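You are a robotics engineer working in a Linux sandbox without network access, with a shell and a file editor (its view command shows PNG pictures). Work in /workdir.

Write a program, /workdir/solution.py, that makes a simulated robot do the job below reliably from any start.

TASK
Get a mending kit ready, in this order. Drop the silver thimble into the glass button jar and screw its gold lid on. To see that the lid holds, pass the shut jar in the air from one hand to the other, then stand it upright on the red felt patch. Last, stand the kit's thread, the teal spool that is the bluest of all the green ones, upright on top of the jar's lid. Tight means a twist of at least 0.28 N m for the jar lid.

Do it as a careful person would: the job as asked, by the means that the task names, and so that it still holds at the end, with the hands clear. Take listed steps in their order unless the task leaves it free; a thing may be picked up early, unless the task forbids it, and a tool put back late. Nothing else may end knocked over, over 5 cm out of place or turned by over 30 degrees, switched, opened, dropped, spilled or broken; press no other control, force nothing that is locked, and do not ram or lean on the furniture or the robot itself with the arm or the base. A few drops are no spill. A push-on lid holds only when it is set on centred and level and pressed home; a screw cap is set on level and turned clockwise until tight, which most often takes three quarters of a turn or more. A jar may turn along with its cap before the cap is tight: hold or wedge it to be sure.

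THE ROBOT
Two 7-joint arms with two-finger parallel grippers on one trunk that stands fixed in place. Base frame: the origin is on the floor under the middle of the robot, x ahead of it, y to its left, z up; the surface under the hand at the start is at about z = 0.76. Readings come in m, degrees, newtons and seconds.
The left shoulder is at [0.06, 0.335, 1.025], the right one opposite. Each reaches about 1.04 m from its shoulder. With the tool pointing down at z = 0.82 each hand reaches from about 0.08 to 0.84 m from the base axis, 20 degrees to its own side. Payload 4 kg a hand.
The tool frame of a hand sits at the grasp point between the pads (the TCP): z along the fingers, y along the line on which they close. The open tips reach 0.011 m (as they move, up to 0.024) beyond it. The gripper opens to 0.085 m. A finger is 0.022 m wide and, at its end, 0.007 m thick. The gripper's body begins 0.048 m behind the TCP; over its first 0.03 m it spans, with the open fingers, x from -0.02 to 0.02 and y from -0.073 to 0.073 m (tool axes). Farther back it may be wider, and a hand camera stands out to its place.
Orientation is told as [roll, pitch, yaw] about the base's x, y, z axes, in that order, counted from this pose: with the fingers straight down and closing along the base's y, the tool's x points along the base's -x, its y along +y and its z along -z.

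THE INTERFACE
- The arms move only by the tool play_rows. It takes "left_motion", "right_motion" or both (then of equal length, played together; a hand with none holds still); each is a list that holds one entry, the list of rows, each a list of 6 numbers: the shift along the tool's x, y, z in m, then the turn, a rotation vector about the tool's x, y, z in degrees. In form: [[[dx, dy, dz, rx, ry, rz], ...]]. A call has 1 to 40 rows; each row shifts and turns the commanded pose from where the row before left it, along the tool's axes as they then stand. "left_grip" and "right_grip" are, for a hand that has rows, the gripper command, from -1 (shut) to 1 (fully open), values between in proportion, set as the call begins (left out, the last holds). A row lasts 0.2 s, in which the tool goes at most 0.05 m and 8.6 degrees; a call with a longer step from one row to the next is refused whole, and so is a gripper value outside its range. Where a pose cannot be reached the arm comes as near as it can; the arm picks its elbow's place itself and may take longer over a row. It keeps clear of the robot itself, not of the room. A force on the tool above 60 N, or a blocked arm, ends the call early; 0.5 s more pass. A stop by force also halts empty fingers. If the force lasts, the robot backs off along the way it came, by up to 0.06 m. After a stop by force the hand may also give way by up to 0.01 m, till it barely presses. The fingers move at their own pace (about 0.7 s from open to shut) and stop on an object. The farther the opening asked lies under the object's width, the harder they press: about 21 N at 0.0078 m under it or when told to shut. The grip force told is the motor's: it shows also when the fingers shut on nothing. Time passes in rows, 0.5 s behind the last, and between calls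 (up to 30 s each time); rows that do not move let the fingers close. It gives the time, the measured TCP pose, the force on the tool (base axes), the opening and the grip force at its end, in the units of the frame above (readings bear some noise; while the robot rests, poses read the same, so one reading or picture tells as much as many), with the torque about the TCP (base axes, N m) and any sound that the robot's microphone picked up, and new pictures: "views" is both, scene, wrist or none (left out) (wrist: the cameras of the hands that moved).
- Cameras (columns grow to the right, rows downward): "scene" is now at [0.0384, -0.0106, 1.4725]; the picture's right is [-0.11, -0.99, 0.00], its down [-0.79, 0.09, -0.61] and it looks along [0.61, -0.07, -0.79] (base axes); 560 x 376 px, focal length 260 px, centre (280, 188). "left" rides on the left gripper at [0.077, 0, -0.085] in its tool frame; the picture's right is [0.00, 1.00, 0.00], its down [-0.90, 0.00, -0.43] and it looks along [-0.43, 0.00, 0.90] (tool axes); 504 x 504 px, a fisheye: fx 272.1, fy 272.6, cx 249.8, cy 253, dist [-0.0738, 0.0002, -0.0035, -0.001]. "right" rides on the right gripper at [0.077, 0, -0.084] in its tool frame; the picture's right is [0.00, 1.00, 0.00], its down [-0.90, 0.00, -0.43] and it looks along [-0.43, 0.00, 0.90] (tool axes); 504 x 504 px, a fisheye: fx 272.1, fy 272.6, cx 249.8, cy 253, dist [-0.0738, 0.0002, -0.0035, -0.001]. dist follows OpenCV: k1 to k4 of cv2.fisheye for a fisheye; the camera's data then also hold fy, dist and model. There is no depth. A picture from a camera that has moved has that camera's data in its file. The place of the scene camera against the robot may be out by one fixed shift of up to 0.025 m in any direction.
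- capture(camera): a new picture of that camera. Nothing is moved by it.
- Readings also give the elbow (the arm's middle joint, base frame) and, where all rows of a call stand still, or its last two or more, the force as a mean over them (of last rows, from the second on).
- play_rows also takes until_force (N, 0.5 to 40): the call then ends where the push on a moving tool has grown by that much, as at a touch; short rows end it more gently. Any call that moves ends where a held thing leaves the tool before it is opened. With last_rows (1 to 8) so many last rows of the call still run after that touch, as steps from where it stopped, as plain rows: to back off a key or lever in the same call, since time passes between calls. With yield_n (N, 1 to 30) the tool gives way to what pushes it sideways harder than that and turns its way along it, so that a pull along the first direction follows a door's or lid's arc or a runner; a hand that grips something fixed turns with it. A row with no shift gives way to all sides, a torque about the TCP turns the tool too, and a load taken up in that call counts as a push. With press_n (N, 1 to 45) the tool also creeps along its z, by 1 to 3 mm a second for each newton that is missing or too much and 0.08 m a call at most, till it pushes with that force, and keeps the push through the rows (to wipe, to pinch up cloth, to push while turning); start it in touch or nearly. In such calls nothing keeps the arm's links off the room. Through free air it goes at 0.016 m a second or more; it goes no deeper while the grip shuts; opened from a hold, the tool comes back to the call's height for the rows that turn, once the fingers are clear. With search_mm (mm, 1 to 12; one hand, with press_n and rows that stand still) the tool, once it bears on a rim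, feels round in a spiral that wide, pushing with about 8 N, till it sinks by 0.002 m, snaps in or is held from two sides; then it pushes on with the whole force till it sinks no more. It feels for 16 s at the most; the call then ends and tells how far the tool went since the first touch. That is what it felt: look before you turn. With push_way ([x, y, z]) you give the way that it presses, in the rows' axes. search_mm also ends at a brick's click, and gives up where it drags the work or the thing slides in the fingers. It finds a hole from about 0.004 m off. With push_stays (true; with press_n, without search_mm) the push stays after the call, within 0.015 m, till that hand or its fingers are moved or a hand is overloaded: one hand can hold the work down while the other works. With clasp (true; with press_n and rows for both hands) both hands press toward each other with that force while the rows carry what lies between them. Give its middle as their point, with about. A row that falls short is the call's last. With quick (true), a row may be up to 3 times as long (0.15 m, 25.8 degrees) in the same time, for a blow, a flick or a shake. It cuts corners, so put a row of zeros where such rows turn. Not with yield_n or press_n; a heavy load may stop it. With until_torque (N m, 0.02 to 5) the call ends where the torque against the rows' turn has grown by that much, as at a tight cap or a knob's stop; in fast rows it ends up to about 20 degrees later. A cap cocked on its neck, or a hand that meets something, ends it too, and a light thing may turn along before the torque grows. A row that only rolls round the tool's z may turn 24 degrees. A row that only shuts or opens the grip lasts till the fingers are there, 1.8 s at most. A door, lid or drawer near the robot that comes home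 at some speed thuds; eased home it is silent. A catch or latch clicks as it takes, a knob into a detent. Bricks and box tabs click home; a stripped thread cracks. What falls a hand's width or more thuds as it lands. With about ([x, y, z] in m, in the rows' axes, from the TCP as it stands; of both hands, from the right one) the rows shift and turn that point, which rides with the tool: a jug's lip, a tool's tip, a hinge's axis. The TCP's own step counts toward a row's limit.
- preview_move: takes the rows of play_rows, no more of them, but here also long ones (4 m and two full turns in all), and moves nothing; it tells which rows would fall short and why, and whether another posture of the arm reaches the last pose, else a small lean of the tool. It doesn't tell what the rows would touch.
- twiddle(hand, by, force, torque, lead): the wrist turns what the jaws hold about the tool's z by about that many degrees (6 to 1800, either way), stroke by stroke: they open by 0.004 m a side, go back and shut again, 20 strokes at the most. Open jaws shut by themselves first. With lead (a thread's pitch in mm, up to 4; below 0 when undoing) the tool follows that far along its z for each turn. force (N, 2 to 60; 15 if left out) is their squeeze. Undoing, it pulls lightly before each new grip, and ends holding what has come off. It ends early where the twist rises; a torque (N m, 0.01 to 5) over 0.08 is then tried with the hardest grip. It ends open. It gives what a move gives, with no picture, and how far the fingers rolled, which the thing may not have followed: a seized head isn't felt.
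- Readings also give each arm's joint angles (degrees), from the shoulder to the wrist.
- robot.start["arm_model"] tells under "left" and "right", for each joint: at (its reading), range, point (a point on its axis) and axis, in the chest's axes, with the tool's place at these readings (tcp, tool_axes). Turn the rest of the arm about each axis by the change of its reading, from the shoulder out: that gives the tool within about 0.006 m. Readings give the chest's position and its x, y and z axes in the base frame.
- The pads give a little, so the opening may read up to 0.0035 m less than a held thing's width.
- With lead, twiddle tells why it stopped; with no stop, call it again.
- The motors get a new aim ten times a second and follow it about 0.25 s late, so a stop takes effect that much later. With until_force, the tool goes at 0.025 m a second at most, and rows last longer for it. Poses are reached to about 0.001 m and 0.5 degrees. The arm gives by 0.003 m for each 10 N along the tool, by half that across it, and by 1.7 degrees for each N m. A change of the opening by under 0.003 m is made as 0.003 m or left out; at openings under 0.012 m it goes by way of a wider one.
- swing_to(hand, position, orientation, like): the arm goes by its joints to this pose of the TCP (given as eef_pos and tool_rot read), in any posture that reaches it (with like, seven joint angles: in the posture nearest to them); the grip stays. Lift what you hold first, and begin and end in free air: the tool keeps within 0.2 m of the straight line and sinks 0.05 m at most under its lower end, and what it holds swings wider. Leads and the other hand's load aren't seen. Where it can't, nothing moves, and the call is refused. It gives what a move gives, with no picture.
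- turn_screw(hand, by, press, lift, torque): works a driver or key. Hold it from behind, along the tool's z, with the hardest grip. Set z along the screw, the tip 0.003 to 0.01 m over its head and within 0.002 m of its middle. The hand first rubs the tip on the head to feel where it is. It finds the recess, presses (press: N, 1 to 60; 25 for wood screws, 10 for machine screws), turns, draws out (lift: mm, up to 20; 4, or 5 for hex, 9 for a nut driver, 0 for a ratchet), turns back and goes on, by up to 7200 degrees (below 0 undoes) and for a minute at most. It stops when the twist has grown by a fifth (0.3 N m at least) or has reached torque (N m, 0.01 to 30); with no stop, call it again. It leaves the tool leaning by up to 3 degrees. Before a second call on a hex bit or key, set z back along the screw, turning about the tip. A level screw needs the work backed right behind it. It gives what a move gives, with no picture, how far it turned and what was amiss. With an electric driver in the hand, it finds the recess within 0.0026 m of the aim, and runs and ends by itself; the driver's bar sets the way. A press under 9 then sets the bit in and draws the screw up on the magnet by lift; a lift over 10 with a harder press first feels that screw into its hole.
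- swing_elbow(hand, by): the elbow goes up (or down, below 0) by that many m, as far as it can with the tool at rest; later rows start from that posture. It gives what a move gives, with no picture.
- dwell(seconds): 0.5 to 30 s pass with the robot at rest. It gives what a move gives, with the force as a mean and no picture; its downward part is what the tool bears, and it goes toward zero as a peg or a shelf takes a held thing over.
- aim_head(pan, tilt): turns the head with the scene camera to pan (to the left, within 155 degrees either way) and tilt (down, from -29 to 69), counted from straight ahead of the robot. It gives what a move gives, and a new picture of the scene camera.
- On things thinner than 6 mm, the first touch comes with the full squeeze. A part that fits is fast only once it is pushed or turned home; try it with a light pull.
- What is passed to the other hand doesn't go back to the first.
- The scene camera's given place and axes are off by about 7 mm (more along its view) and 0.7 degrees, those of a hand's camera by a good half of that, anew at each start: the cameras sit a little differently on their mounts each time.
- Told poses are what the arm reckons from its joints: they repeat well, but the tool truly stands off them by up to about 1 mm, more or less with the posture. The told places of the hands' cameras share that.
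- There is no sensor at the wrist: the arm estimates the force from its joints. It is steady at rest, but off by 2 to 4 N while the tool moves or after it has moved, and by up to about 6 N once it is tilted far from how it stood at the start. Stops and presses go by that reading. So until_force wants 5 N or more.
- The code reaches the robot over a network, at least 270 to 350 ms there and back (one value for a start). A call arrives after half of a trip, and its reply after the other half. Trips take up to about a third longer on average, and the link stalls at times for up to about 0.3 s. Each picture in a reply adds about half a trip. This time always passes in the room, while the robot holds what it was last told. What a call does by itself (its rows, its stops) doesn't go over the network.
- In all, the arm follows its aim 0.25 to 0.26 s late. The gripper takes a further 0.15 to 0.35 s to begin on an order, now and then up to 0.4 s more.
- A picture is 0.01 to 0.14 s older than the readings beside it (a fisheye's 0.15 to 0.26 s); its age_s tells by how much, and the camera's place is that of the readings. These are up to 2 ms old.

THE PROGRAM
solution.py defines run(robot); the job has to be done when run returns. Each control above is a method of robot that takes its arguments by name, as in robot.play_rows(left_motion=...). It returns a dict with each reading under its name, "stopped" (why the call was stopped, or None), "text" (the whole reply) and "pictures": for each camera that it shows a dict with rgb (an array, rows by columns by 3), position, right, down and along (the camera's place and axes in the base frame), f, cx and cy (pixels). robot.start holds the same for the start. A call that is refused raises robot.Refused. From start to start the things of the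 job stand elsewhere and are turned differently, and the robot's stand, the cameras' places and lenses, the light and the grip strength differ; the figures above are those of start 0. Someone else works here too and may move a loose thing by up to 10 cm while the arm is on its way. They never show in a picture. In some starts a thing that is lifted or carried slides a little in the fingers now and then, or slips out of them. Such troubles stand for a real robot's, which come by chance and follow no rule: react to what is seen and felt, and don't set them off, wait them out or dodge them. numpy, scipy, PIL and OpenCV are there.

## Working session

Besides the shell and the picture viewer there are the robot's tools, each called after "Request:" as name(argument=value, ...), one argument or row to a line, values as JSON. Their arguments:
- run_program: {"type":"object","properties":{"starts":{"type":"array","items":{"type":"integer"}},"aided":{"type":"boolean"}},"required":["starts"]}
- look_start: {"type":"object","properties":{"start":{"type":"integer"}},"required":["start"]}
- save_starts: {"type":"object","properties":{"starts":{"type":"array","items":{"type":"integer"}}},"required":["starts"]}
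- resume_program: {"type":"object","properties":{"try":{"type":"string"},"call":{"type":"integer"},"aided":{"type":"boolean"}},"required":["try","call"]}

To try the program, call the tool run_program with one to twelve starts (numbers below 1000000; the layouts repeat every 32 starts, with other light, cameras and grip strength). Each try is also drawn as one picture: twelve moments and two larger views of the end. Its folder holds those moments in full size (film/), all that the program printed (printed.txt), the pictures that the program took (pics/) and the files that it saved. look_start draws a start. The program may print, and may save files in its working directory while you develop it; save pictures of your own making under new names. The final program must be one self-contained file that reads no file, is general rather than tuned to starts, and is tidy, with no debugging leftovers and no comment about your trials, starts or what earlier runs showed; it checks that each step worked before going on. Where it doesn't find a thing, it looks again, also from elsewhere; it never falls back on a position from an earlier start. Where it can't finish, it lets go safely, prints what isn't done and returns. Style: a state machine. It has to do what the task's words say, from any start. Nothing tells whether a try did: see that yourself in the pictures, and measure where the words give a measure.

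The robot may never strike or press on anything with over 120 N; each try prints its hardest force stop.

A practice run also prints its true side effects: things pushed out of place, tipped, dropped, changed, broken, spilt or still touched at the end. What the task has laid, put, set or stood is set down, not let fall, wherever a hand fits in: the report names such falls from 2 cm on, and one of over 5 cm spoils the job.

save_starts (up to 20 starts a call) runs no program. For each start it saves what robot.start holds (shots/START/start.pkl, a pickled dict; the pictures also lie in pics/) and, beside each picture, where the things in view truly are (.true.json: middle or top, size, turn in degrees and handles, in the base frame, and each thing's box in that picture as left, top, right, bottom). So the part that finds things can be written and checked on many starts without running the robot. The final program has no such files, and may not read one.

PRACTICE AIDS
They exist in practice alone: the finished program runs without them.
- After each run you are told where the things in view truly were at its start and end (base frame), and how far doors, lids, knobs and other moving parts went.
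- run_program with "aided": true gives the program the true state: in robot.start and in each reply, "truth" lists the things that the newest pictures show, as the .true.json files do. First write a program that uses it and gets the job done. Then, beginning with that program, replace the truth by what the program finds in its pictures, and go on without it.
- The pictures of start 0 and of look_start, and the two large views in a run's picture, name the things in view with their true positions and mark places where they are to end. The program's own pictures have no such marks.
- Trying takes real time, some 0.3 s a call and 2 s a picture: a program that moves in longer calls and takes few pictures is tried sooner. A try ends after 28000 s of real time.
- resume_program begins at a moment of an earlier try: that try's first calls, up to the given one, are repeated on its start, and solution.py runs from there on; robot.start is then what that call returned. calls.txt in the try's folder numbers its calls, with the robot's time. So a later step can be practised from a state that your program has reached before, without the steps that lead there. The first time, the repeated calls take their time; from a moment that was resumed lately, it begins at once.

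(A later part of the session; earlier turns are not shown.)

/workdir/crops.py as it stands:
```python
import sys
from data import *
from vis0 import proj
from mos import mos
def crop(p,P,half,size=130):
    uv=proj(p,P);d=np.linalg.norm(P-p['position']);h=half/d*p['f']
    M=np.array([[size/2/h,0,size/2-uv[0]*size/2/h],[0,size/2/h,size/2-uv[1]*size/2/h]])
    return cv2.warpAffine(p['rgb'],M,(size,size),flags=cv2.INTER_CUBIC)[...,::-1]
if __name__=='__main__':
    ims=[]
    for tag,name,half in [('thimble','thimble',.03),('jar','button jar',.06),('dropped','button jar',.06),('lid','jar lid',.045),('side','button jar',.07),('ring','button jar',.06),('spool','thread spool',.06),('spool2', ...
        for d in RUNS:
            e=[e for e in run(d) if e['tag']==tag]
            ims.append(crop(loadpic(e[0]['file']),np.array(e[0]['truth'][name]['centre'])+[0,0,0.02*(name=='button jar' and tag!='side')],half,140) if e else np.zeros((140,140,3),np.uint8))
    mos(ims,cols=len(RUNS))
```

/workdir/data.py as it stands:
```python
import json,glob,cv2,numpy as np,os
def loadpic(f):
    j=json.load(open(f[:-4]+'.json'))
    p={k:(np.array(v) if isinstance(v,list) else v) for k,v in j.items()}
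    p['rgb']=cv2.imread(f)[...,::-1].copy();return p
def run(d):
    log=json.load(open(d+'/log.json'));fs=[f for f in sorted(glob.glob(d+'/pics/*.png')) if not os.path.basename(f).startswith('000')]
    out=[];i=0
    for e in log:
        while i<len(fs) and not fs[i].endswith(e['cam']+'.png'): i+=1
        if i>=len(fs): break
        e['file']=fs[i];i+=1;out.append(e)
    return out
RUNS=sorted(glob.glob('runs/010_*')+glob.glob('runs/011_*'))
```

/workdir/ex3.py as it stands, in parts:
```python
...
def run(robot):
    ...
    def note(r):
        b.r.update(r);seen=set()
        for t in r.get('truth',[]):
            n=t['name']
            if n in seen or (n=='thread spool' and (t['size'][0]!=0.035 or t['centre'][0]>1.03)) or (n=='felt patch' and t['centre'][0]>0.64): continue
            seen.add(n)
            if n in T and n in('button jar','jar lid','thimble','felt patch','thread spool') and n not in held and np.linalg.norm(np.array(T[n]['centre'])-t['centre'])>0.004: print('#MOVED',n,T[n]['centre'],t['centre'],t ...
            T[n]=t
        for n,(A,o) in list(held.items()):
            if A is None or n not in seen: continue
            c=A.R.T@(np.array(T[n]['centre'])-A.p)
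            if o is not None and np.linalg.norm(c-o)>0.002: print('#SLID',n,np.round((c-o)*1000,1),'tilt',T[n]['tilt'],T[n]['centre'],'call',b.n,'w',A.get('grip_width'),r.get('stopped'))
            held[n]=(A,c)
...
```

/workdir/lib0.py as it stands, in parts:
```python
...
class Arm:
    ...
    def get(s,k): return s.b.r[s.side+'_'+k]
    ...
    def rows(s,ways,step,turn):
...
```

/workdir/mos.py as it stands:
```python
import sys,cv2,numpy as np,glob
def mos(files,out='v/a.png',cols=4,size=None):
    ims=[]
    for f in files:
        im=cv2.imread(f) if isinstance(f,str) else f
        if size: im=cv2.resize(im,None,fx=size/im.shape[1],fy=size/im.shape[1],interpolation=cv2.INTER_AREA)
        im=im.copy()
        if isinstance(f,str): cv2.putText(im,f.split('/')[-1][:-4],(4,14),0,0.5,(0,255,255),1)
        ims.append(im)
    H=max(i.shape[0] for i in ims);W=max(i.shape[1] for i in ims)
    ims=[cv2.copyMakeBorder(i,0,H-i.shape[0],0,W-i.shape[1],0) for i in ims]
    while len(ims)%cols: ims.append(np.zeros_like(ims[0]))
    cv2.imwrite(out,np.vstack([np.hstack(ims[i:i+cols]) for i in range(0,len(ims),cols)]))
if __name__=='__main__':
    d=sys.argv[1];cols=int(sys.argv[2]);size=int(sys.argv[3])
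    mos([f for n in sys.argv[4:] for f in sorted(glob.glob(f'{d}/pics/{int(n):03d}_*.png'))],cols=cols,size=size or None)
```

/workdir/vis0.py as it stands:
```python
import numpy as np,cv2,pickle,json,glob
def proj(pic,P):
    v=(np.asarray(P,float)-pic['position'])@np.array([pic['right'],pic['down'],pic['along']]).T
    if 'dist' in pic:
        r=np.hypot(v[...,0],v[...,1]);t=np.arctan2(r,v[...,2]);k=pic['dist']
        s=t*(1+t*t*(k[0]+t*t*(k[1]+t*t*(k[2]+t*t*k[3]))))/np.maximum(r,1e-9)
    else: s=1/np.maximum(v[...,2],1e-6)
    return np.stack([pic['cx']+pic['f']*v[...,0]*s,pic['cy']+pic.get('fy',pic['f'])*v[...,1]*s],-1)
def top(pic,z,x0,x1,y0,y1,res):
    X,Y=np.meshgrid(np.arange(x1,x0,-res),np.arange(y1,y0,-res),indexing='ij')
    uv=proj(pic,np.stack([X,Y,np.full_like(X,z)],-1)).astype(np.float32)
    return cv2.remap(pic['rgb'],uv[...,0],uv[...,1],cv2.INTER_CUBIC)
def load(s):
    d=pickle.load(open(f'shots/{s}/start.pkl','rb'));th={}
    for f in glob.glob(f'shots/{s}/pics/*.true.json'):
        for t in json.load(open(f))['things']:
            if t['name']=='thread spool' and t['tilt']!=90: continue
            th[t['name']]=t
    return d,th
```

View /workdir/v/a.png

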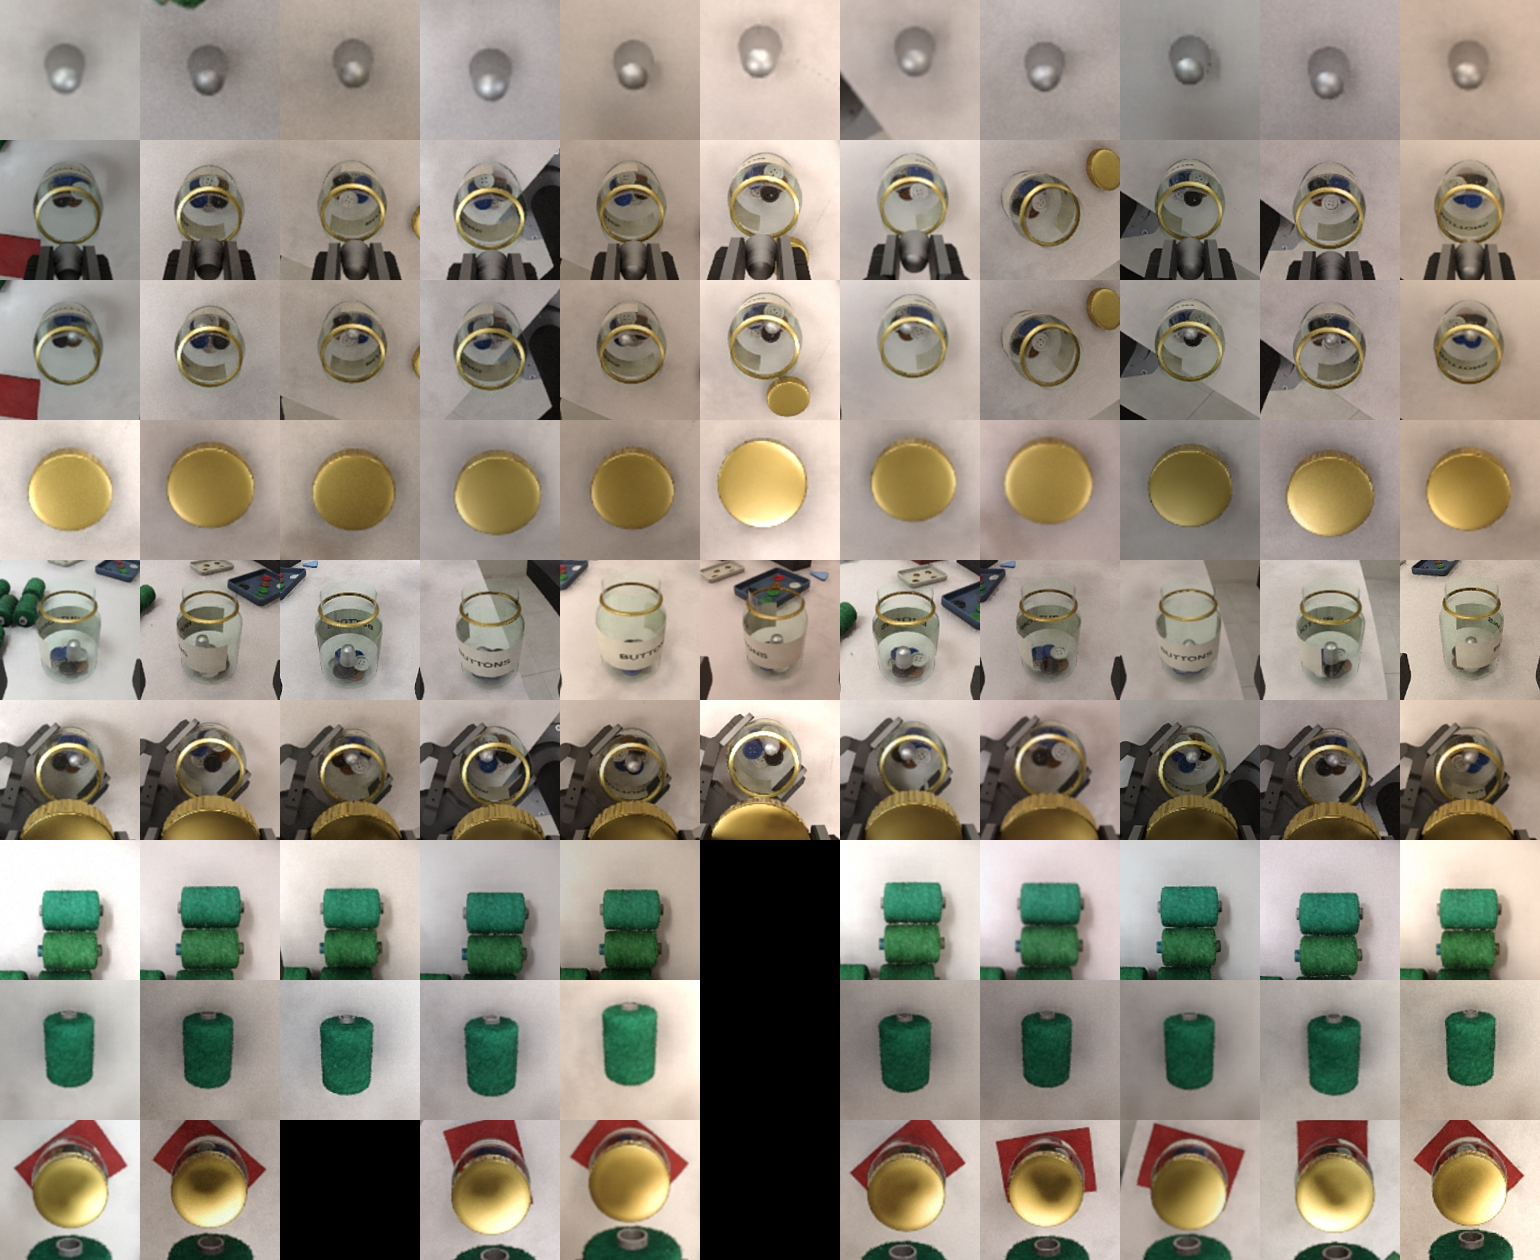

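```bash
cd /workdir && mkdir -p src && cat > src/a_head.py <<'EOF'
"""Mending kit: thimble into the jar, lid on, jar from hand to hand, onto the patch, thread on top.

Lengths are in metres and angles in degrees, in the base frame unless said otherwise.
"""
from dataclasses import dataclass
from functools import cached_property

import cv2
import numpy as np
from scipy.optimize import least_squares
from scipy.spatial.transform import Rotation

TABLE = 0.76
UP = np.array([0.0, 0.0, 1.0])
THIMBLE_RADIUS, THIMBLE_HEIGHT = 0.0093, 0.022
JAR_RADIUS, JAR_HEIGHT = 0.032, 0.098
COLLAR_RADIUS, COLLAR_HEIGHT = 0.026, 0.084  # the gold ring at the foot of the jar's neck
LID_RADIUS, LID_HEIGHT = 0.027, 0.015
SHUT_HEIGHT = 0.101  # the jar with its lid screwed home
PATCH_SIZE = np.array([0.073, 0.101, 0.003])
SPOOL_RADIUS, SPOOL_LENGTH, THREAD_LENGTH = 0.0175, 0.056, 0.048
FULL_OPEN = 0.085


def at(point, z):
    return np.array([point[0], point[1], z])


def heading(angle):
    return np.array([np.cos(np.radians(angle)), np.sin(np.radians(angle)), 0.0])


def bearing(vector):
    return float(np.degrees(np.arctan2(vector[1], vector[0])))


def nearest_turn(angle, to, period=360):
    return to + (angle - to + period / 2) % period - period / 2


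def apart(a, b):
    return float(np.hypot(a[0] - b[0], a[1] - b[1]))

EOF
cat > src/b_view.py <<'EOF'

class View:
    """A picture with its camera model and its colours, balanced against the table."""

    def __init__(self, picture, mount=np.zeros(6)):
        axes = np.array([picture[key] for key in ("right", "down", "along")], float)
        self.axes = Rotation.from_rotvec(mount[3:], degrees=True).as_matrix().T @ axes
        self.origin = np.array(picture["position"], float) - mount[:3] @ self.axes
        self.focal = np.array([picture["f"], picture.get("fy", picture["f"])])
        self.centre = np.array([picture["cx"], picture["cy"]]) - 0.5
        self.dist = picture.get("dist")
        self.raw = picture["rgb"].astype(np.float32)

    def project(self, points):
        local = (np.asarray(points, float) - self.origin) @ self.axes.T
        if self.dist is None:
            scale = 1 / np.maximum(local[..., 2], 1e-6)
        else:
            off = np.maximum(np.hypot(local[..., 0], local[..., 1]), 1e-9)
            angle = np.minimum(np.arctan2(off, local[..., 2]), 1.45)
            scale = angle * np.polyval([*self.dist[::-1], 1], angle ** 2) / off
        return self.centre + self.focal * local[..., :2] * scale[..., None]

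    def sample(self, field, points):
        return sample(field, self.project(points))

    @cached_property
    def rgb(self):
        seen = self.sample(self.raw, Grid(0.4, 0.95, -0.4, 0.5, 0.005).points(TABLE)).reshape(-1, 3)
        level = seen.min(axis=1)
        bright = seen[level > 0.6 * np.percentile(level[level > 0], 90)] if level.any() else seen + 180
        unclipped = bright[bright.max(axis=1) < 250]
        table = np.median(unclipped if len(unclipped) > 200 else bright, axis=0)
        return cv2.GaussianBlur(self.raw, (0, 0), 0.7) / table.astype(np.float32)

    @cached_property
    def light(self):
        return self.rgb.max(axis=2)

    @cached_property
    def gold(self):
        r, g, b = cv2.split(self.rgb)
        return np.clip((np.minimum(r, g) - b) / (self.light + 0.15), 0, 0.5)

    @cached_property
    def red(self):
        r, g, b = cv2.split(self.rgb)
        return np.clip((r - np.maximum(g, b)) / (self.light + 0.15), 0, 0.5)

    @cached_property
    def green(self):
        r, g, b = cv2.split(self.rgb)
        return np.clip((g - r - 2 * np.maximum(b - g, 0)) / (self.light + 0.15), 0, 0.5)


class Grid:
    """A level grid of cells on which pictures are laid out as seen from above."""

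    def __init__(self, x0, x1, y0, y1, cell):
        self.corner, self.cell = np.array([x0, y0]), cell
        self.x, self.y = np.meshgrid(np.arange(x0, x1, cell), np.arange(y0, y1, cell), indexing="ij")

    def points(self, z):
        return np.stack([self.x, self.y, np.full_like(self.x, z)], axis=-1)

    def ring(self, field, inner, outer):
        """Mean of the field between two radii round each cell."""
        n = int(outer / self.cell) + 1
        radius = np.hypot(*np.mgrid[-n:n + 1, -n:n + 1]) * self.cell
        kernel = ((radius >= inner) & (radius <= outer)).astype(np.float32)
        return cv2.filter2D(field.astype(np.float32), -1, kernel / kernel.sum())

    def peaks(self, score, least, count=4, gap=0.025):
        score = score.copy()
        for _ in range(count):
            cell = np.unravel_index(score.argmax(), score.shape)
            if score[cell] < least:
                return
            yield np.array([self.x[cell], self.y[cell]])
            score[np.hypot(self.x - self.x[cell], self.y - self.y[cell]) < gap] = -np.inf


def sample(field, pixels):
    pixels = np.asarray(pixels, np.float32)
    flat = pixels if pixels.ndim == 3 else pixels.reshape(1, -1, 2)
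    values = cv2.remap(field, flat, None, cv2.INTER_LINEAR)
    return values.reshape(pixels.shape[:-1] + field.shape[2:])


def lathe(middle, axis, profile):
    """Points on a round body; the profile lists (place along the axis, radius)."""
    u = np.cross(axis, np.eye(3)[np.abs(axis).argmin()])
    u /= np.linalg.norm(u)
    angles = np.linspace(0, 2 * np.pi, 36, endpoint=False)[:, None]
    circle = np.cos(angles) * u + np.sin(angles) * np.cross(axis, u)
    return np.vstack([middle + along * axis + radius * circle for along, radius in profile])


def outline(view, parts, count):
    """Evenly spaced places on the silhouettes of convex parts, as blends of the parts' points."""
    blends, size = [], parts.shape[1]
    for index, part in enumerate(parts):
        pixels = view.project(part).astype(np.float32)
        start = cv2.convexHull(pixels, clockwise=False, returnPoints=False)[:, 0]
        end = np.roll(start, -1)
        run = np.r_[0, np.cumsum(np.linalg.norm(pixels[end] - pixels[start], axis=1))]
        place = np.interp((np.arange(count) + 0.5) / count * run[-1], run, np.arange(len(run)))
        edge = np.minimum(place.astype(int), len(start) - 1)
        blends.append((start[edge] + index * size, end[edge] + index * size, place - edge))
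    return [np.concatenate(column) for column in zip(*blends)]


def fit(view, field, shape, guess, spread, contrast, spans=(9, 5, 3), ridge=False):
    """Slide the silhouette of shape(pose) onto the edges (or ridges) of a colour field.

    Returns the pose and the share of the silhouette that the picture bears out.
    """
    guess = pose = np.array(guess, float)
    spread = np.array(spread, float)

    def parts(pose):
        points = np.asarray(shape(pose))
        return points if points.ndim == 3 else points[None]

    for span in spans:
        start, end, share = outline(view, parts(pose), 80)

        def trace(pose, ahead=0.0):
            points = parts(pose).reshape(-1, 3)
            return view.project(points[start] + (share[:, None] + ahead) * (points[end] - points[start]))

        pixels = trace(pose)
        normal = (trace(pose, 0.01) - pixels)[:, ::-1] * [1, -1]
        normal /= np.linalg.norm(normal, axis=1, keepdims=True) + 1e-12
        offsets = np.arange(-span, span + 0.1, 0.25)

        def across(shift):
            return sample(field, pixels[:, None] + (offsets + shift)[:, None] * normal[:, None])

        if ridge:
            response = across(0) - (across(-4) + across(4)) / 2
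        else:
            response = across(-1.25) - across(1.25)
        found = response.max(axis=1) > contrast
        if found.sum() < 8:
            return pose, 0.0
        target = pixels + offsets[response.argmax(axis=1), None] * normal

        def misses(pose):
            return ((trace(pose) - target) * normal).sum(axis=1)[found]

        pose = least_squares(lambda p: np.r_[misses(p), (p - guess) / spread], pose,
                             x_scale=spread, loss="cauchy", f_scale=span / 3).x
    return pose, float((np.abs(misses(pose)) < 1.5).sum() / len(found))

EOF
cat > dev.py <<'EOF'
import glob,sys
src=''.join(open(f).read() for f in sorted(glob.glob('/workdir/src/[a-z]_*.py')))
exec(compile(src,'all','exec'),globals())
from data import loadpic,run as runlog,RUNS
from mos import mos
np.set_printoptions(precision=2,suppress=True,linewidth=200)
def draw(view,parts,im=None,k=3,col=(0,255,255)):
    parts=np.asarray(parts);parts=parts if parts.ndim==3 else parts[None]
    if im is None: im=cv2.resize(view.raw[...,::-1].astype(np.uint8),None,fx=k,fy=k,interpolation=cv2.INTER_CUBIC)
    s,e,t=outline(view,parts,80);P=parts.reshape(-1,3);uv=view.project(P[s]+t[:,None]*(P[e]-P[s]))
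    for u in uv: cv2.circle(im,tuple(np.round((u+.5)*k-.5).astype(int).tolist()),1,col,-1)
    return im
EOF
cat > t1.py <<'EOF'
from dev import *
def pads(w,tip=0.011,th=0.007,hw=0.011,L=0.0375):
    return np.array([[[x,s*y,z] for x in(-hw,hw) for y in(w/2,w/2+th) for z in(tip-L,tip)] for s in(-1,1)])
ims=[]
for d in RUNS[:4]:
    e=[e for e in runlog(d) if e['tag']=='lid'][0];p=loadpic(e['file']);v=View(p)
    P=e['tcp']+pads(e['w'])@np.array(e['R']).T;loc=(P-v.origin)@v.axes.T
    shape=lambda m:v.origin+(loc@Rotation.from_rotvec(m[3:],degrees=True).as_matrix().T+m[:3])@v.axes
    m,s=fit(v,-v.light,shape,np.zeros(6),[.003]*3+[.25]*3,0.1,spans=(18,9,4,3))
    print(m*[1000,1000,1000,1,1,1],s)
    im=draw(v,shape(m));ims.append(im[780:1300,200:1312])
mos(ims,cols=2,size=800)
EOF
python3 t1.py
```

```text
[ -0.76 -19.52  11.68 -11.3    0.06   0.56] 0.45625
[ -6.31 -22.71   4.78 -11.24   2.93  -0.13] 0.45625
[  2.9  -20.5   14.13 -11.04   0.15  -0.1 ] 0.5
[ -1.5  -17.7    6.81 -11.04   2.49  -0.01] 0.425
```

View /workdir/v/a.png

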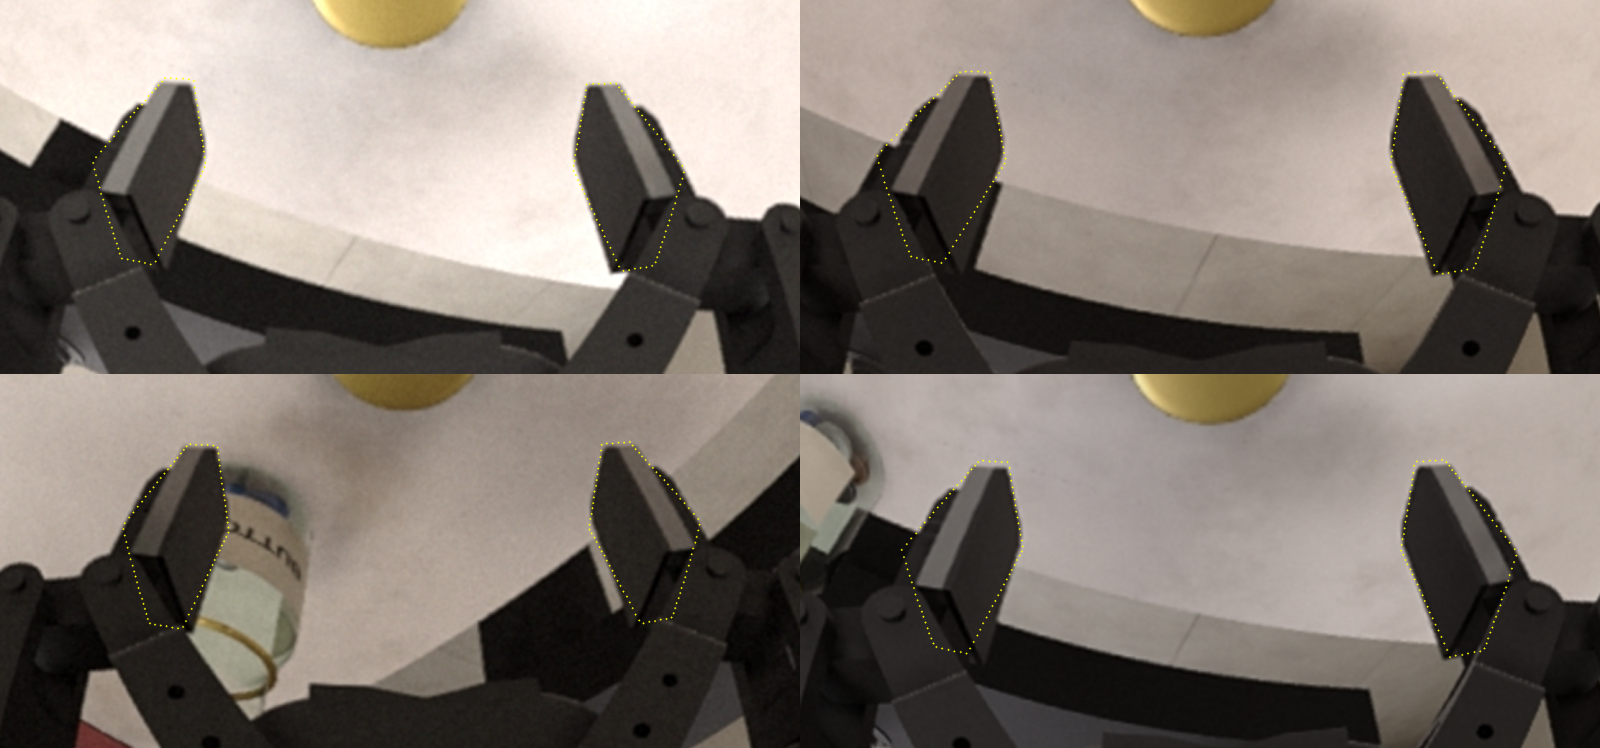

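```bash
cd /workdir && python3 - <<'EOF'
s=open('src/b_view.py').read()
old=s[s.index("        pose = least_squares(lambda p"):s.index("    return pose, float((np.abs")]
new='''        for _ in range(4):
            miss = misses(pose)
            slope = np.array([(misses(pose + 0.01 * step) - miss) / 0.01 for step in np.diag(spread)]).T
            weight = 0.25 / (1 + (3 * miss / span) ** 2)
            pull = slope.T @ (weight * miss) + (pose - guess) / spread
            pose = pose - spread * np.linalg.solve(slope.T * weight @ slope + np.eye(len(pose)), pull)
'''
s=s.replace(old,new)
s=s.replace("    return pose, float((np.abs","    fit.last=(start,end,share,found,target,normal,misses(pose))\n    return pose, float((np.abs")
open('src/b_view.py','w').write(s)
EOF
cat > t2.py <<'EOF'
from dev import *
import pickle
# gather edge observations of things with known place
def lid(p,z,h=LID_HEIGHT,r=LID_RADIUS): return lathe(at(p,z),UP,[(-h/2,r),(h/2,r)])
def collar(p,z,r=COLLAR_RADIUS): return lathe(at(p,z),UP,[(0,r)])
def patch(p,yaw,a=PATCH_SIZE[0],b=PATCH_SIZE[1]): return np.array([at(p,TABLE+z)+i*a/2*heading(yaw)+j*b/2*heading(yaw+90) for i in(-1,1) for j in(-1,1) for z in(0,0.003)])
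def spool(p,yaw,r=SPOOL_RADIUS,L=THREAD_LENGTH): return lathe(at(p,TABLE+0.0175),heading(yaw-90),[(-L/2,r),(L/2,r)])
def pads(w,tip=0.011,th=0.007,hw=0.011,y=0,x0=0):
    return np.array([[[x0+x,s*(w/2+y+dy),tip-dz] for x,dy,dz in[(-hw,0,0),(hw,0,0),(hw,th,0),(hw,th,0.004),(-hw,0,0.03)]] for s in(-1,1)])
def model(o,g):
    k=o['kind']
    if k=='lid': return lid(o['c'],o['c'][2]+g[0],r=LID_RADIUS+g[1])
    if k=='collar': return collar(o['c'],TABLE+COLLAR_HEIGHT+g[2],COLLAR_RADIUS+g[3])
    if k=='patch': return patch(o['c'],o['yaw'],PATCH_SIZE[0]+g[4],PATCH_SIZE[1]+g[5])
    if k=='spool': return spool(o['c'],o['yaw'],SPOOL_RADIUS+g[6],THREAD_LENGTH+g[7])
    if k=='pads': return (o['tcp']+pads(o['w'],0.011+g[8],0.007+g[9],0.011+g[10],g[11],g[12])@o['R'].T).reshape(-1,3)
if __name__=='__main__':
  obs=[]
  for d in RUNS:
    for e in runlog(d):
        p=loadpic(e['file']);v=View(p);T=e['truth'];tag=e['tag'];todo=[]
        if tag in('park','thimble','jar','dropped','lid','side'):
            todo+=[('lid','jar lid')] if tag!='side' else []
            todo+=[('collar','button jar'),('patch','felt patch')]
        if tag=='ring' and e['cam']=='right': todo+=[('collar','button jar')]
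        if tag=='spool2': todo+=[('spool','thread spool')]
        if tag=='over jar': todo+=[('lid','jar lid')]
        if tag in('thimble','lid','spool2','spools','dropped') and e['w']>0.084: todo+=[('pads',None)]
        for k,n in todo:
            o=dict(kind=k,run=d,cam=e['cam'],tag=tag,pic={a:b for a,b in p.items() if a!='rgb'})
            if n:
                o.update(c=np.array(T[n]['centre']),yaw=T[n]['yaw'])
                uv=v.project(o['c'])
                if np.linalg.norm(uv-[250,250])>200 or uv[1]>285: continue
            else: o.update(tcp=np.array(e['tcp']),R=np.array(e['R']),w=e['w'])
            P=model(o,np.zeros(13));P=P.reshape(2,-1,3) if k=='pads' else P
            f={'lid':v.gold,'collar':v.gold,'patch':v.red,'spool':v.green,'pads':-v.light}[k]
            m,s=fit(v,f,lambda m:P+m,np.zeros(3),[.005]*3,0.2 if k=='pads' else 0.08,spans=(16,8,4,3),ridge=k=='collar')
            if s<(0.35 if k=='pads' else 0.7): print('skip',d,tag,k,s);continue
            st,en,sh,fo,ta,no,mi=fit.last;ok=np.flatnonzero(fo)[np.abs(mi)<2]
            o.update(st=st[ok],en=en[ok],sh=sh[ok],ta=ta[ok],no=no[ok],s=s);obs.append(o)
  pickle.dump(obs,open('obs.pkl','wb'));print(len(obs))
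EOF
time python3 t2.py
cat > t3.py <<'EOF'
from t2 import *
obs=pickle.load(open('obs.pkl','rb'))
cams=sorted({(o['run'],o['cam']) for o in obs});SP=np.array([.003]*3+[.3]*3)
for o in obs: o['pic']['rgb']=np.zeros((1,1,3))
def res(o,g,m):
    P=model(o,g);v=View(o['pic'],m)
    return ((v.project(P[o['st']]+o['sh'][:,None]*(P[o['en']]-P[o['st']]))-o['ta'])*o['no']).sum(1)
def f(x):
    g=x[:13]*.001;M=x[13:].reshape(-1,6)
    return np.concatenate([res(o,g,M[cams.index((o['run'],o['cam']))]*SP)/(1.5 if o['kind']=='pads' else 4) for o in obs]+[x[13:],x[:13]/3])
import scipy.sparse as sp
n=13+6*len(cams);rows=[]
for o in obs:
    r=np.zeros((len(o['st']),n),bool);r[:,:13]=1;i=13+6*cams.index((o['run'],o['cam']));r[:,i:i+6]=1;rows.append(r)
S=np.vstack(rows+[np.eye(n,dtype=bool)[13:],np.eye(n,dtype=bool)[:13]])
x=least_squares(f,np.zeros(n),jac_sparsity=sp.csr_matrix(S),max_nfev=15).x
print('lidz lidr colz colr pa pb spr spL tip th hw y x0\n',x[:13]);M=x[13:].reshape(-1,6)*SP
print(M.mean(0)*[1e3,1e3,1e3,1,1,1],M.std(0)*[1e3,1e3,1e3,1,1,1])
for k in('lid','collar','patch','spool','pads'):
    r=[np.sqrt((res(o,x[:13]*.001,M[cams.index((o['run'],o['cam']))])**2).mean()) for o in obs if o['kind']==k];print(k,len(r),np.mean(r),np.max(r),np.mean([o['s'] for o in obs if o['kind']==k]))
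pickle.dump(dict(zip(cams,M)),open('mounts.pkl','wb'))
for c,m in zip(cams,M): print(c,m*[1e3,1e3,1e3,1,1,1])
EOF
time python3 t3.py
```

```text
skip runs/010_start0 ring collar 0.55
skip runs/010_start2 jar collar 0.6375
skip runs/010_start2 ring collar 0.65
skip runs/010_start3 ring collar 0.6875
skip runs/011_start10 dropped pads 0.28125
skip runs/011_start10 ring collar 0.55
skip runs/011_start12 thimble pads 0.3
skip runs/011_start12 jar collar 0.625
skip runs/011_start4 thimble pads 0.25625
skip runs/011_start4 jar collar 0.65
skip runs/011_start4 ring collar 0.5125
skip runs/011_start6 lid pads 0.33125
skip runs/011_start6 ring collar 0.5875
skip runs/011_start7 dropped pads 0.3
skip runs/011_start7 ring collar 0.5625
skip runs/011_start8 dropped pads 0.2875
skip runs/011_start8 ring collar 0.575
skip runs/011_start8 over jar lid 0.6875
skip runs/011_start9 ring collar 0.625
146
lidz lidr colz colr pa pb spr spL tip th hw y x0
 [-0.72 -0.17 -2.8  -0.65 -2.82 -2.11 -0.44 -4.07  4.09  1.2  -0.54  1.89 -4.16]
[ 0.48  0.   -0.07 -0.05  0.1  -0.02] [2.6  2.59 4.96 0.28 0.24 0.22]
lid 40 0.7954985254148543 1.8781760517743313 0.9328125
collar 36 1.0381937458769461 2.5490315278433804 0.8506944444444445
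patch 13 0.642648008939519 1.1616826384885803 0.9817307692307692
spool 10 1.0444674592733136 2.22305756118804 0.835
pads 47 0.872571109902913 2.357507675412809 0.47446808510638305
('runs/010_start0', 'left') [-0.66  0.28  4.12  0.13  0.11  0.21]
('runs/010_start0', 'right') [-1.99  1.53  3.21 -0.16 -0.31 -0.1 ]
('runs/010_start2', 'left') [-0.02  2.08  3.22 -0.04  0.23 -0.25]
('runs/010_start2', 'right') [ 1.11 -0.6  -2.73 -0.38  0.24  0.19]
('runs/010_start3', 'left') [-3.6   2.9  -3.96  0.45 -0.2  -0.4 ]
('runs/010_start3', 'right') [ 4.83 -1.65  6.77  0.26  0.54  0.01]
('runs/011_start10', 'left') [ 1.81  4.23 -5.86 -0.05  0.32  0.13]
('runs/011_start10', 'right') [ 4.3   3.56 -1.9  -0.33 -0.   -0.19]
('runs/011_start11', 'left') [  0.06  -3.06 -11.18  -0.21  -0.01  -0.03]
('runs/011_start11', 'right') [ 2.84 -1.48  5.7   0.29  0.34  0.  ]
('runs/011_start12', 'left') [ 4.32 -1.43  1.31  0.   -0.12 -0.03]
('runs/011_start12', 'right') [-3.79 -4.25 -7.88 -0.24  0.2  -0.43]
('runs/011_start4', 'left') [-2.91  3.12 -1.33 -0.1   0.09  0.24]
('runs/011_start4', 'right') [ 2.99 -4.28  1.79 -0.43  0.21  0.3 ]
('runs/011_start6', 'left') [-2.29  1.14  5.04 -0.32  0.   -0.33]
('runs/011_start6', 'right') [-0.72 -2.66 -4.8  -0.52  0.04 -0.22]
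('runs/011_start7', 'left') [-2.21 -0.72  2.75  0.3  -0.41  0.02]
('runs/011_start7', 'right') [ 0.07 -3.39  4.64  0.25 -0.08  0.1 ]
('runs/011_start8', 'left') [ 3.9   1.17 -6.25  0.42  0.33  0.36]
('runs/011_start8', 'right') [ 2.27  4.17 -3.29 -0.21  0.54  0.19]
('runs/011_start9', 'left') [ 0.86 -0.06  5.69 -0.36  0.09 -0.1 ]
('runs/011_start9', 'right') [-0.52 -0.55  3.42  0.1  -0.03 -0.02]
real	0m5.653s
user	0m5.390s
sys	0m0.293s

real	0m3.570s
user	0m4.873s
sys	0m0.056s
```

```bash
cd /workdir && python3 - <<'EOF'
s=open('src/b_view.py').read()
s=s.replace("""            response = across(0) - (across(-4) + across(4)) / 2
""","""            width = max(0.05 * np.ptp(pixels, axis=0).max(), 1.5)
            response = sum(across(k * width) * w for k, w in ((-2, -0.5), (-0.5, 1 / 3), (0, 1 / 3), (0.5, 1 / 3), (2, -0.5)))
""")
open('src/b_view.py','w').write(s)
s=open('src/a_head.py').read()
s=s.replace("0.026, 0.084","0.0254, 0.0812").replace("0.0175, 0.056, 0.048","0.0175, 0.056, 0.044")
open('src/a_head.py','w').write(s)
s=open('t2.py').read()
s=s.replace("g[11],g[12])","g[11],0)")
open('t2.py','w').write(s)
EOF
python3 t2.py | grep -v pads; python3 t3.py | head -9
```

```text
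skip runs/011_start12 ring collar 0.6375
skip runs/011_start8 over jar lid 0.6875
157
lidz lidr colz colr pa pb spr spL tip th hw y x0
 [-1.04 -0.16  0.06 -0.15 -2.84 -2.14 -0.44 -0.   -0.63  0.64 -1.02 -0.34  0.  ]
[ 0.44  0.22 -0.3  -0.08  0.09 -0.02] [2.47 2.39 4.74 0.32 0.23 0.21]
lid 40 0.7803432678737806 1.8886568807446404 0.9328125
collar 47 0.9463669613757171 1.758030685741685 0.8909574468085106
patch 13 0.6268714548166816 1.1771892629294616 0.9817307692307692
spool 10 1.1222515009409795 2.425287173744753 0.925
pads 47 0.8848980360809489 2.3652234555299865 0.47446808510638305
('runs/010_start0', 'left') [-0.66  0.37  3.74  0.15  0.11  0.22]
```

```bash
cd /workdir && python3 - <<'EOF'
s=open('src/a_head.py').read()
s=s.replace("0.0254, 0.0812","0.0253, 0.0812").replace("[0.073, 0.101, 0.003]","[0.070, 0.099, 0.003]")
open('src/a_head.py','w').write(s)
EOF
cat > src/c_find.py <<'EOF'

@dataclass
class Sighting:
    """Where a thing's middle is; axis is that of a round body or the long side of the patch."""
    middle: np.ndarray
    axis: np.ndarray
    support: float

    @property
    def lying(self):
        return abs(self.axis[2]) < 0.5


def thimble_shape(middle, axis):
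    half = THIMBLE_HEIGHT / 2
    return lathe(middle, axis, [(-half, THIMBLE_RADIUS), (0.004, 0.0082), (0.008, 0.0066), (half, 0.0025)])


def lid_shape(middle, axis=UP, grown=0.0):
    radius = LID_RADIUS + grown
    return lathe(middle, axis, [(-LID_HEIGHT / 2, radius), (LID_HEIGHT / 2 - 0.0015, radius)])


def spool_shape(middle, axis):
    return lathe(middle, axis, [(-THREAD_LENGTH / 2, SPOOL_RADIUS - 0.0004), (THREAD_LENGTH / 2, SPOOL_RADIUS - 0.0004)])


def patch_shape(middle, angle):
    sides = np.array([heading(angle + 90), heading(angle), UP]) * PATCH_SIZE[:, None]
    return middle + (np.array(list(np.ndindex(2, 2, 2))) - 0.5) @ sides


def pads_shape():
    """The tips and inner faces of the open pads, in the tool frame."""
    corners = [(-0.01, 0, 0), (0.01, 0, 0), (0.01, 0.0076, 0), (0.01, 0.0076, 0.004), (-0.01, 0, 0.03)]
    return np.array([[(x, side * (0.0422 + out), 0.0104 - back) for x, out, back in corners] for side in (-1, 1)])


def measure_mount(view, light, tcp, axes):
    """How the camera truly sits on the hand, from where it sees the open pads."""
    pads = (tcp + pads_shape() @ axes.T - view.origin) @ view.axes.T

    def shape(mount):
        return view.origin + (pads @ Rotation.from_rotvec(mount[3:], degrees=True).as_matrix() + mount[:3]) @ view.axes

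    spread = [0.0025, 0.0025, 0.005, 0.2, 0.2, 0.2]
    return fit(view, -np.minimum(light, 0.75), shape, np.zeros(6), spread, 0.2, spans=(22, 14, 8, 4, 3))


def bare_table(view, grid, z=TABLE):
    """Which cells show bare table, and by how much each differs from the brightness round it."""
    rgb = view.sample(view.rgb, grid.points(z))
    light = rgb.mean(axis=2)
    level = np.clip(light * 160, 0, 255).astype(np.uint8)
    ground = cv2.medianBlur(level, int(0.025 / grid.cell) * 2 + 1) / 160 + 0.004
    contrast = np.abs(light - ground) / ground
    tint = np.ptp(rgb, axis=2) / (light + 0.05)
    return (contrast < 0.14) & (tint < 0.2) & (ground > 0.45), contrast, tint


def find_thimble(view, grid):
    z = TABLE + THIMBLE_HEIGHT / 2
    bare, contrast, tint = bare_table(view, grid, z)
    score = grid.ring(np.minimum(contrast, 0.3), 0, 0.009) - grid.ring(np.minimum(contrast, 0.3), 0.019, 0.027)
    score[(grid.ring(bare, 0.019, 0.027) < 0.7) | (grid.ring(tint, 0, 0.009) > 0.2)] = 0
    shade = -np.log(view.rgb.mean(axis=2) + 0.05)
    for xy in grid.peaks(score, 0.05, count=6):
        spans = (max(0.004 * view.focal[0] / np.linalg.norm(at(xy, z) - view.origin), 2), 2.5, 2)
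        pose, support = fit(view, shade, lambda p: thimble_shape(at(p, z), UP), xy, [0.004] * 2, 0.06, spans)
        best = Sighting(at(pose, z), UP, support)
        for angle in range(0, 360, 45) if 0.3 < support < 0.85 else ():
            low = TABLE + THIMBLE_RADIUS - 0.001
            pose, support = fit(view, shade, lambda p: thimble_shape(at(p, low), heading(p[2])),
                                [*xy, angle], [0.004, 0.004, 20], 0.06, spans)
            if support - 0.1 > best.support:
                best = Sighting(at(pose, low), heading(pose[2]), support - 0.1)
        if best.support > 0.55:
            yield best


def find_open_jar(view, grid):
    z = TABLE + COLLAR_HEIGHT
    gold = np.minimum(view.sample(view.gold, grid.points(z)), 0.3)
    score = grid.ring(gold, 0.0235, 0.0275) - np.maximum(grid.ring(gold, 0.013, 0.02), grid.ring(gold, 0.031, 0.036))
    for xy in grid.peaks(score, 0.03):
        pose, support = fit(view, view.gold, lambda p: lathe(at(p, z), UP, [(0, COLLAR_RADIUS + p[2])]),
                            [*xy, 0], [0.004, 0.004, 0.002], 0.04, spans=(4, 3), ridge=True)
        if support > 0.55 and abs(pose[2]) < 0.0018:
            yield Sighting(at(pose, TABLE + JAR_HEIGHT / 2), UP, support)


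def find_lid(view, grid, z=TABLE + LID_HEIGHT / 2):
    gold = np.minimum(view.sample(view.gold, grid.points(z + 0.003)), 0.25)
    score = grid.ring(gold, 0.02, 0.027) - grid.ring(gold, 0.033, 0.04)
    for xy in grid.peaks(score, 0.04):
        pose, support = fit(view, view.gold, lambda p: lid_shape(at(p, z), UP, p[2]),
                            [*xy, 0], [0.004, 0.004, 0.002], 0.06, spans=(7, 4, 3))
        if support > 0.55 and abs(pose[2]) < 0.002:
            yield Sighting(at(pose, z), UP, support)


def find_patch(view, grid):
    z = TABLE + PATCH_SIZE[2] / 2
    red = view.sample(view.red, grid.points(z)) > 0.28
    area = PATCH_SIZE[0] * PATCH_SIZE[1]
    score = grid.ring(red, 0, 0.05) - grid.ring(red, 0.066, 0.085)
    for xy in grid.peaks(score, 0.15, count=3, gap=0.1):
        near = red & (np.hypot(grid.x - xy[0], grid.y - xy[1]) < 0.09)
        cells = np.stack([grid.x[near], grid.y[near]], axis=1).astype(np.float32)
        centre, _, turn = cv2.minAreaRect(cells)
        pose, support = max((fit(view, view.red, lambda p: patch_shape(at(p, z), p[2]), [*centre, angle],
                                 [0.01, 0.01, 10], 0.1, spans=(14, 8, 4, 3)) for angle in (turn, turn + 90)),
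                            key=lambda result: result[1])
        if support > 0.4 and near.sum() * grid.cell ** 2 < 1.4 * area:
            yield Sighting(at(pose, z), heading(pose[2]), support)

EOF
cat > t4.py <<'EOF'
from dev import *
import pickle,json,time
from vis0 import load
R_DOWN=np.diag([-1.,1.,-1.])
G=Grid(0.28,0.78,-0.45,0.62,0.002)
FIND={'thimble':find_thimble,'button jar':find_open_jar,'jar lid':find_lid,'felt patch':find_patch}
def truth(s):
    th={}
    for f in glob.glob(f'shots/{s}/pics/*.true.json'):
        for t in json.load(open(f))['things']:
            if t['name']=='felt patch' and t['centre'][0]>0.64: continue
            if t['name']=='thread spool' and (t['tilt']!=90 or t['centre'][0]>1.03): continue
            th[t['name']]=t
    return th
if __name__=='__main__':
  t0=time.time()
  for s in range(32):
    d=pickle.load(open(f'shots/{s}/start.pkl','rb'));T=truth(s);line=f'{s:2d}'
    V=[View(d['pictures'][c]) for c in('left','right','scene')]
    for n,f in FIND.items():
        line+=' |'
        for v in V:
            r=list(f(v,G));good=[x for x in r if apart(x.middle,T[n]['centre'])<0.04];bad=[x for x in r if apart(x.middle,T[n]['centre'])>=0.04]
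            line+=' '+(f"{apart(good[0].middle,T[n]['centre'])*1000:2.0f}:{good[0].support*10:.0f}" if good else '  - ')+('!'+','.join(f'{b.support*10:.0f}' for b in bad) if bad else '')
    print(line)
  print(time.time()-t0)
EOF
python3 t4.py
```

```text
 0 |  5:10!7,8,6  4:10!6,8,8,6 14:8!8,6,6,9 |  3:8   -    -  |  6:10   - !6 14:10!7 |  2:10  5:10 15:10
 1 |  1:10!8,8,8,9,7  5:10!6,8,6,6 10:9!8,7,7,10,7 |   -   5:7!7   -  |  2:10!6   -  17:10 |  2:10  6:10 16:10
 2 |  2:10!8,7,6,8,8  9:8!6,10,8,6 11:9!9,9,7,9,7 |  2:8  4:8   -  |  3:10  4:9 13:10 |  3:10  7:10 11:10
 3 |  6:10!8,7,6,6  3:10!6,7,9,6 19:7!9,9,8,7 |  7:10  2:10  9:8 |  6:10  4:8 11:10!10 |  4:10  4:10 14:10
 4 |  4:10!6,8  6:10!6,6,9,6 22:9!6,9,9 |   -    -    -  |  6:10!6   -  20:10 |  3:10  9:10 22:10
 5 |  3:10!6,6,7,6,6  1:10!6,9 15:10!7,9,7,6 |  5:9  2:7 15:7 |  5:10   -  16:10!6 |  4:10 20:7 17:10
 6 |  3:10!8,8,7,7  8:8!6,9,8,6  9:8!7,7,8 |  1:10  6:9 13:9 |  2:10   -  13:10 |  5:10  8:9  9:10
 7 |  6:10!8,9,7  4:10!6,6,7,8,8  6:9!6,9,7,6,8 |  4:9  2:10  6:8 |  6:10  1:7  9:10 |  3:10  6:7  5:10
 8 |  8:10!8,9,6  2:10!7,7,6 13:8!9,7,6,8 |  6:9  2:9  9:8 | 10:10  2:10  5:10 |  5:10  5:10 16:10
 9 |  3:10!8,8,7,6  1:10!8,6,7,8  6:10!8,7,6,7,7 |  2:8  0:7  8:9 |  3:10  2:8  7:10 |  3:10  0:10  8:10
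10 |  5:10!8,8,6  5:10!6,8,7  9:8!9,6,6,7,6 |  7:10  5:9  7:9 |  9:10  5:8  4:10 |  3:10 10:10  2:10
11 |  7:10!7,8,6  5:10!6,8,6,7  6:9!8,7,8,8,10 |  9:9  3:9  5:9 | 11:10  1:7  4:10 |  7:10  8:10  8:10
12 |  9:10!8,6,6,7   - !9,7,6,6,6,10  6:8!6,8,9 | 12:9   -    -  | 12:10   -  12:10 |  8:10 10:10 15:10
13 |   - !7,6,7  3:8!6,9,7,7 17:8!6,6,8,7 |   -   1:7 22:9 |   -   2:10 25:10 | 11:10  3:10 19:10
14 |  3:10!8,6,7,7  6:9!6,8,9 14:8!9,8,7,8,7 |  3:9  5:10 15:10 |  5:10  5:9 13:10 |  1:10 10:10 13:10
15 |  3:10!8,6,7,6,7  7:10!8,8,6 17:9!8,9,9,6 |  2:9  5:8 15:8 |  3:10  3:8 17:10 |  6:10 10:10 19:10
16 |  3:10!9,7,7,8,8  2:10!7,7,6,7,6 20:8!8,10,7,7 |   -   1:9 12:6 |  1:10  3:10 16:10!6 |  3:10  4:10 18:10
17 |  1:10!8,7,8  4:10!6,8,8,7  3:8!8,7,7,8,6 |  0:7  9:6  5:6 |  2:10  5:9  7:10!6 |  2:10 10:10  4:10
18 | 11:8!8,6  7:10!7,9,7,6 13:8!9,6,9,8 |  4:10  8:10 13:10 | 10:10  5:10 12:10 |  3:10 10:10 14:10
19 |  2:10!8,6,6,8  4:10!9,6,7  6:8!8,9,6,8,6 |  2:9  6:10   -  |  3:10  4:8  6:10 |  1:10 11:10 11:10
20 |  6:10!9,7,7  6:8!6,7,6 16:8!6,8,8 |   -    -    -  |  8:10  5:10 14:10 |  6:10  4:10 11:10
21 |  3:10!7,7  8:8!7,7,9,6,7 30:7!7,9,8,8 |  3:9  3:8   -  |  4:10  4:8 17:10 |  2:10  1:10 18:10
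22 |  0:10!8,8,7   - !6,8,8 16:8!7,9,6,6,9 |  1:8  4:9 10:9 |  4:10   -  10:10 |  1:10  7:10 13:10
23 |  7:10!8,8,8 11:7!6,6,8,6 11:8!7,6,8,8 |  6:10  6:9 10:9 |  5:10  6:6 11:10 |  6:10  6:10 13:10
24 |  8:10!6,6,8  4:10!8,7,7,7,8  7:8!8,10,8,6,8 | 11:8  5:8   -  | 13:10!6  3:7 10:10!6 |  4:10  7:10  2:10
25 |  6:9!8,8,8  2:10!6,8,6,6  3:9!8,7,8,7,8 |  8:8  1:10 11:7 | 10:10  2:9  8:10 |  7:10  1:10 13:10
26 |  5:9!7,8,9,8,7  1:10!6,8,7,8  6:8!6,8,7 |  2:8  1:10 11:9 |  4:10  1:8 13:10 |  3:10  2:10  9:10
27 |  6:10!8,8,7,6  9:10!6,7,6,9,6 17:8!9,8,7,8,7 |  8:7 10:8 13:7 |  7:10 10:8 13:10!6 |  8:10  8:10 10:10
28 |   - !6,6,7  8:10!6,7,6   - !9,9,8,9,8,7 |   -    -    -  |  9:10  4:9  6:10 |  4:10 10:10 12:10
29 |  2:10!9,8,8,9,6  5:9!9,6,8,8,7  3:8!7,8,8,8,8 |  4:9  3:10   -  |  3:10  2:10  9:10 |  3:10  5:10  6:10
30 |  5:10!8,6,6,8  2:10!6,8,7,7,8 15:8!6,9,7 |  5:8  2:7   -  |  7:10  1:10 22:10 |  4:10  4:10 10:10
31 |   - !6,6,8,7  4:10!6,6,6,7  8:10!6,7,9,8,6 |  4:10  3:9  8:10 |  2:10  4:10 10:10 |  2:10  3:10  6:10
36.367844104766846
```

```bash
cd /workdir && cat > t5.py <<'EOF'
from t4 import *
from crops import crop
ims=[]
for s in (0,1,2,5,12,16):
    d=pickle.load(open(f'shots/{s}/start.pkl','rb'));T=truth(s);row=[]
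    for c in('left','right'):
        p=d['pictures'][c];v=View(p);r=sorted(find_thimble(v,G),key=lambda x:apart(x.middle,T['thimble']['centre']))
        for x in r[:5]:
            im=crop(p,x.middle,0.04,110).copy();cv2.putText(im,f'{x.middle[0]:.2f} {x.middle[1]:.2f} {x.support:.2f}'+'L'*int(x.lying),(1,10),0,0.35,(0,0,255),1);row.append(im)
        row+=[np.zeros((110,110,3),np.uint8)]*(5-len(r[:5]))
    ims+=row
row=[]
for s in(4,20,28):
    d=pickle.load(open(f'shots/{s}/start.pkl','rb'));T=truth(s)
    for c in('left','right','scene'): row.append(crop(d['pictures'][c],np.array(T['button jar']['centre']),0.1,110))
mos(ims+row,cols=10)
EOF
python3 t5.py
```

```text
(no output)
```

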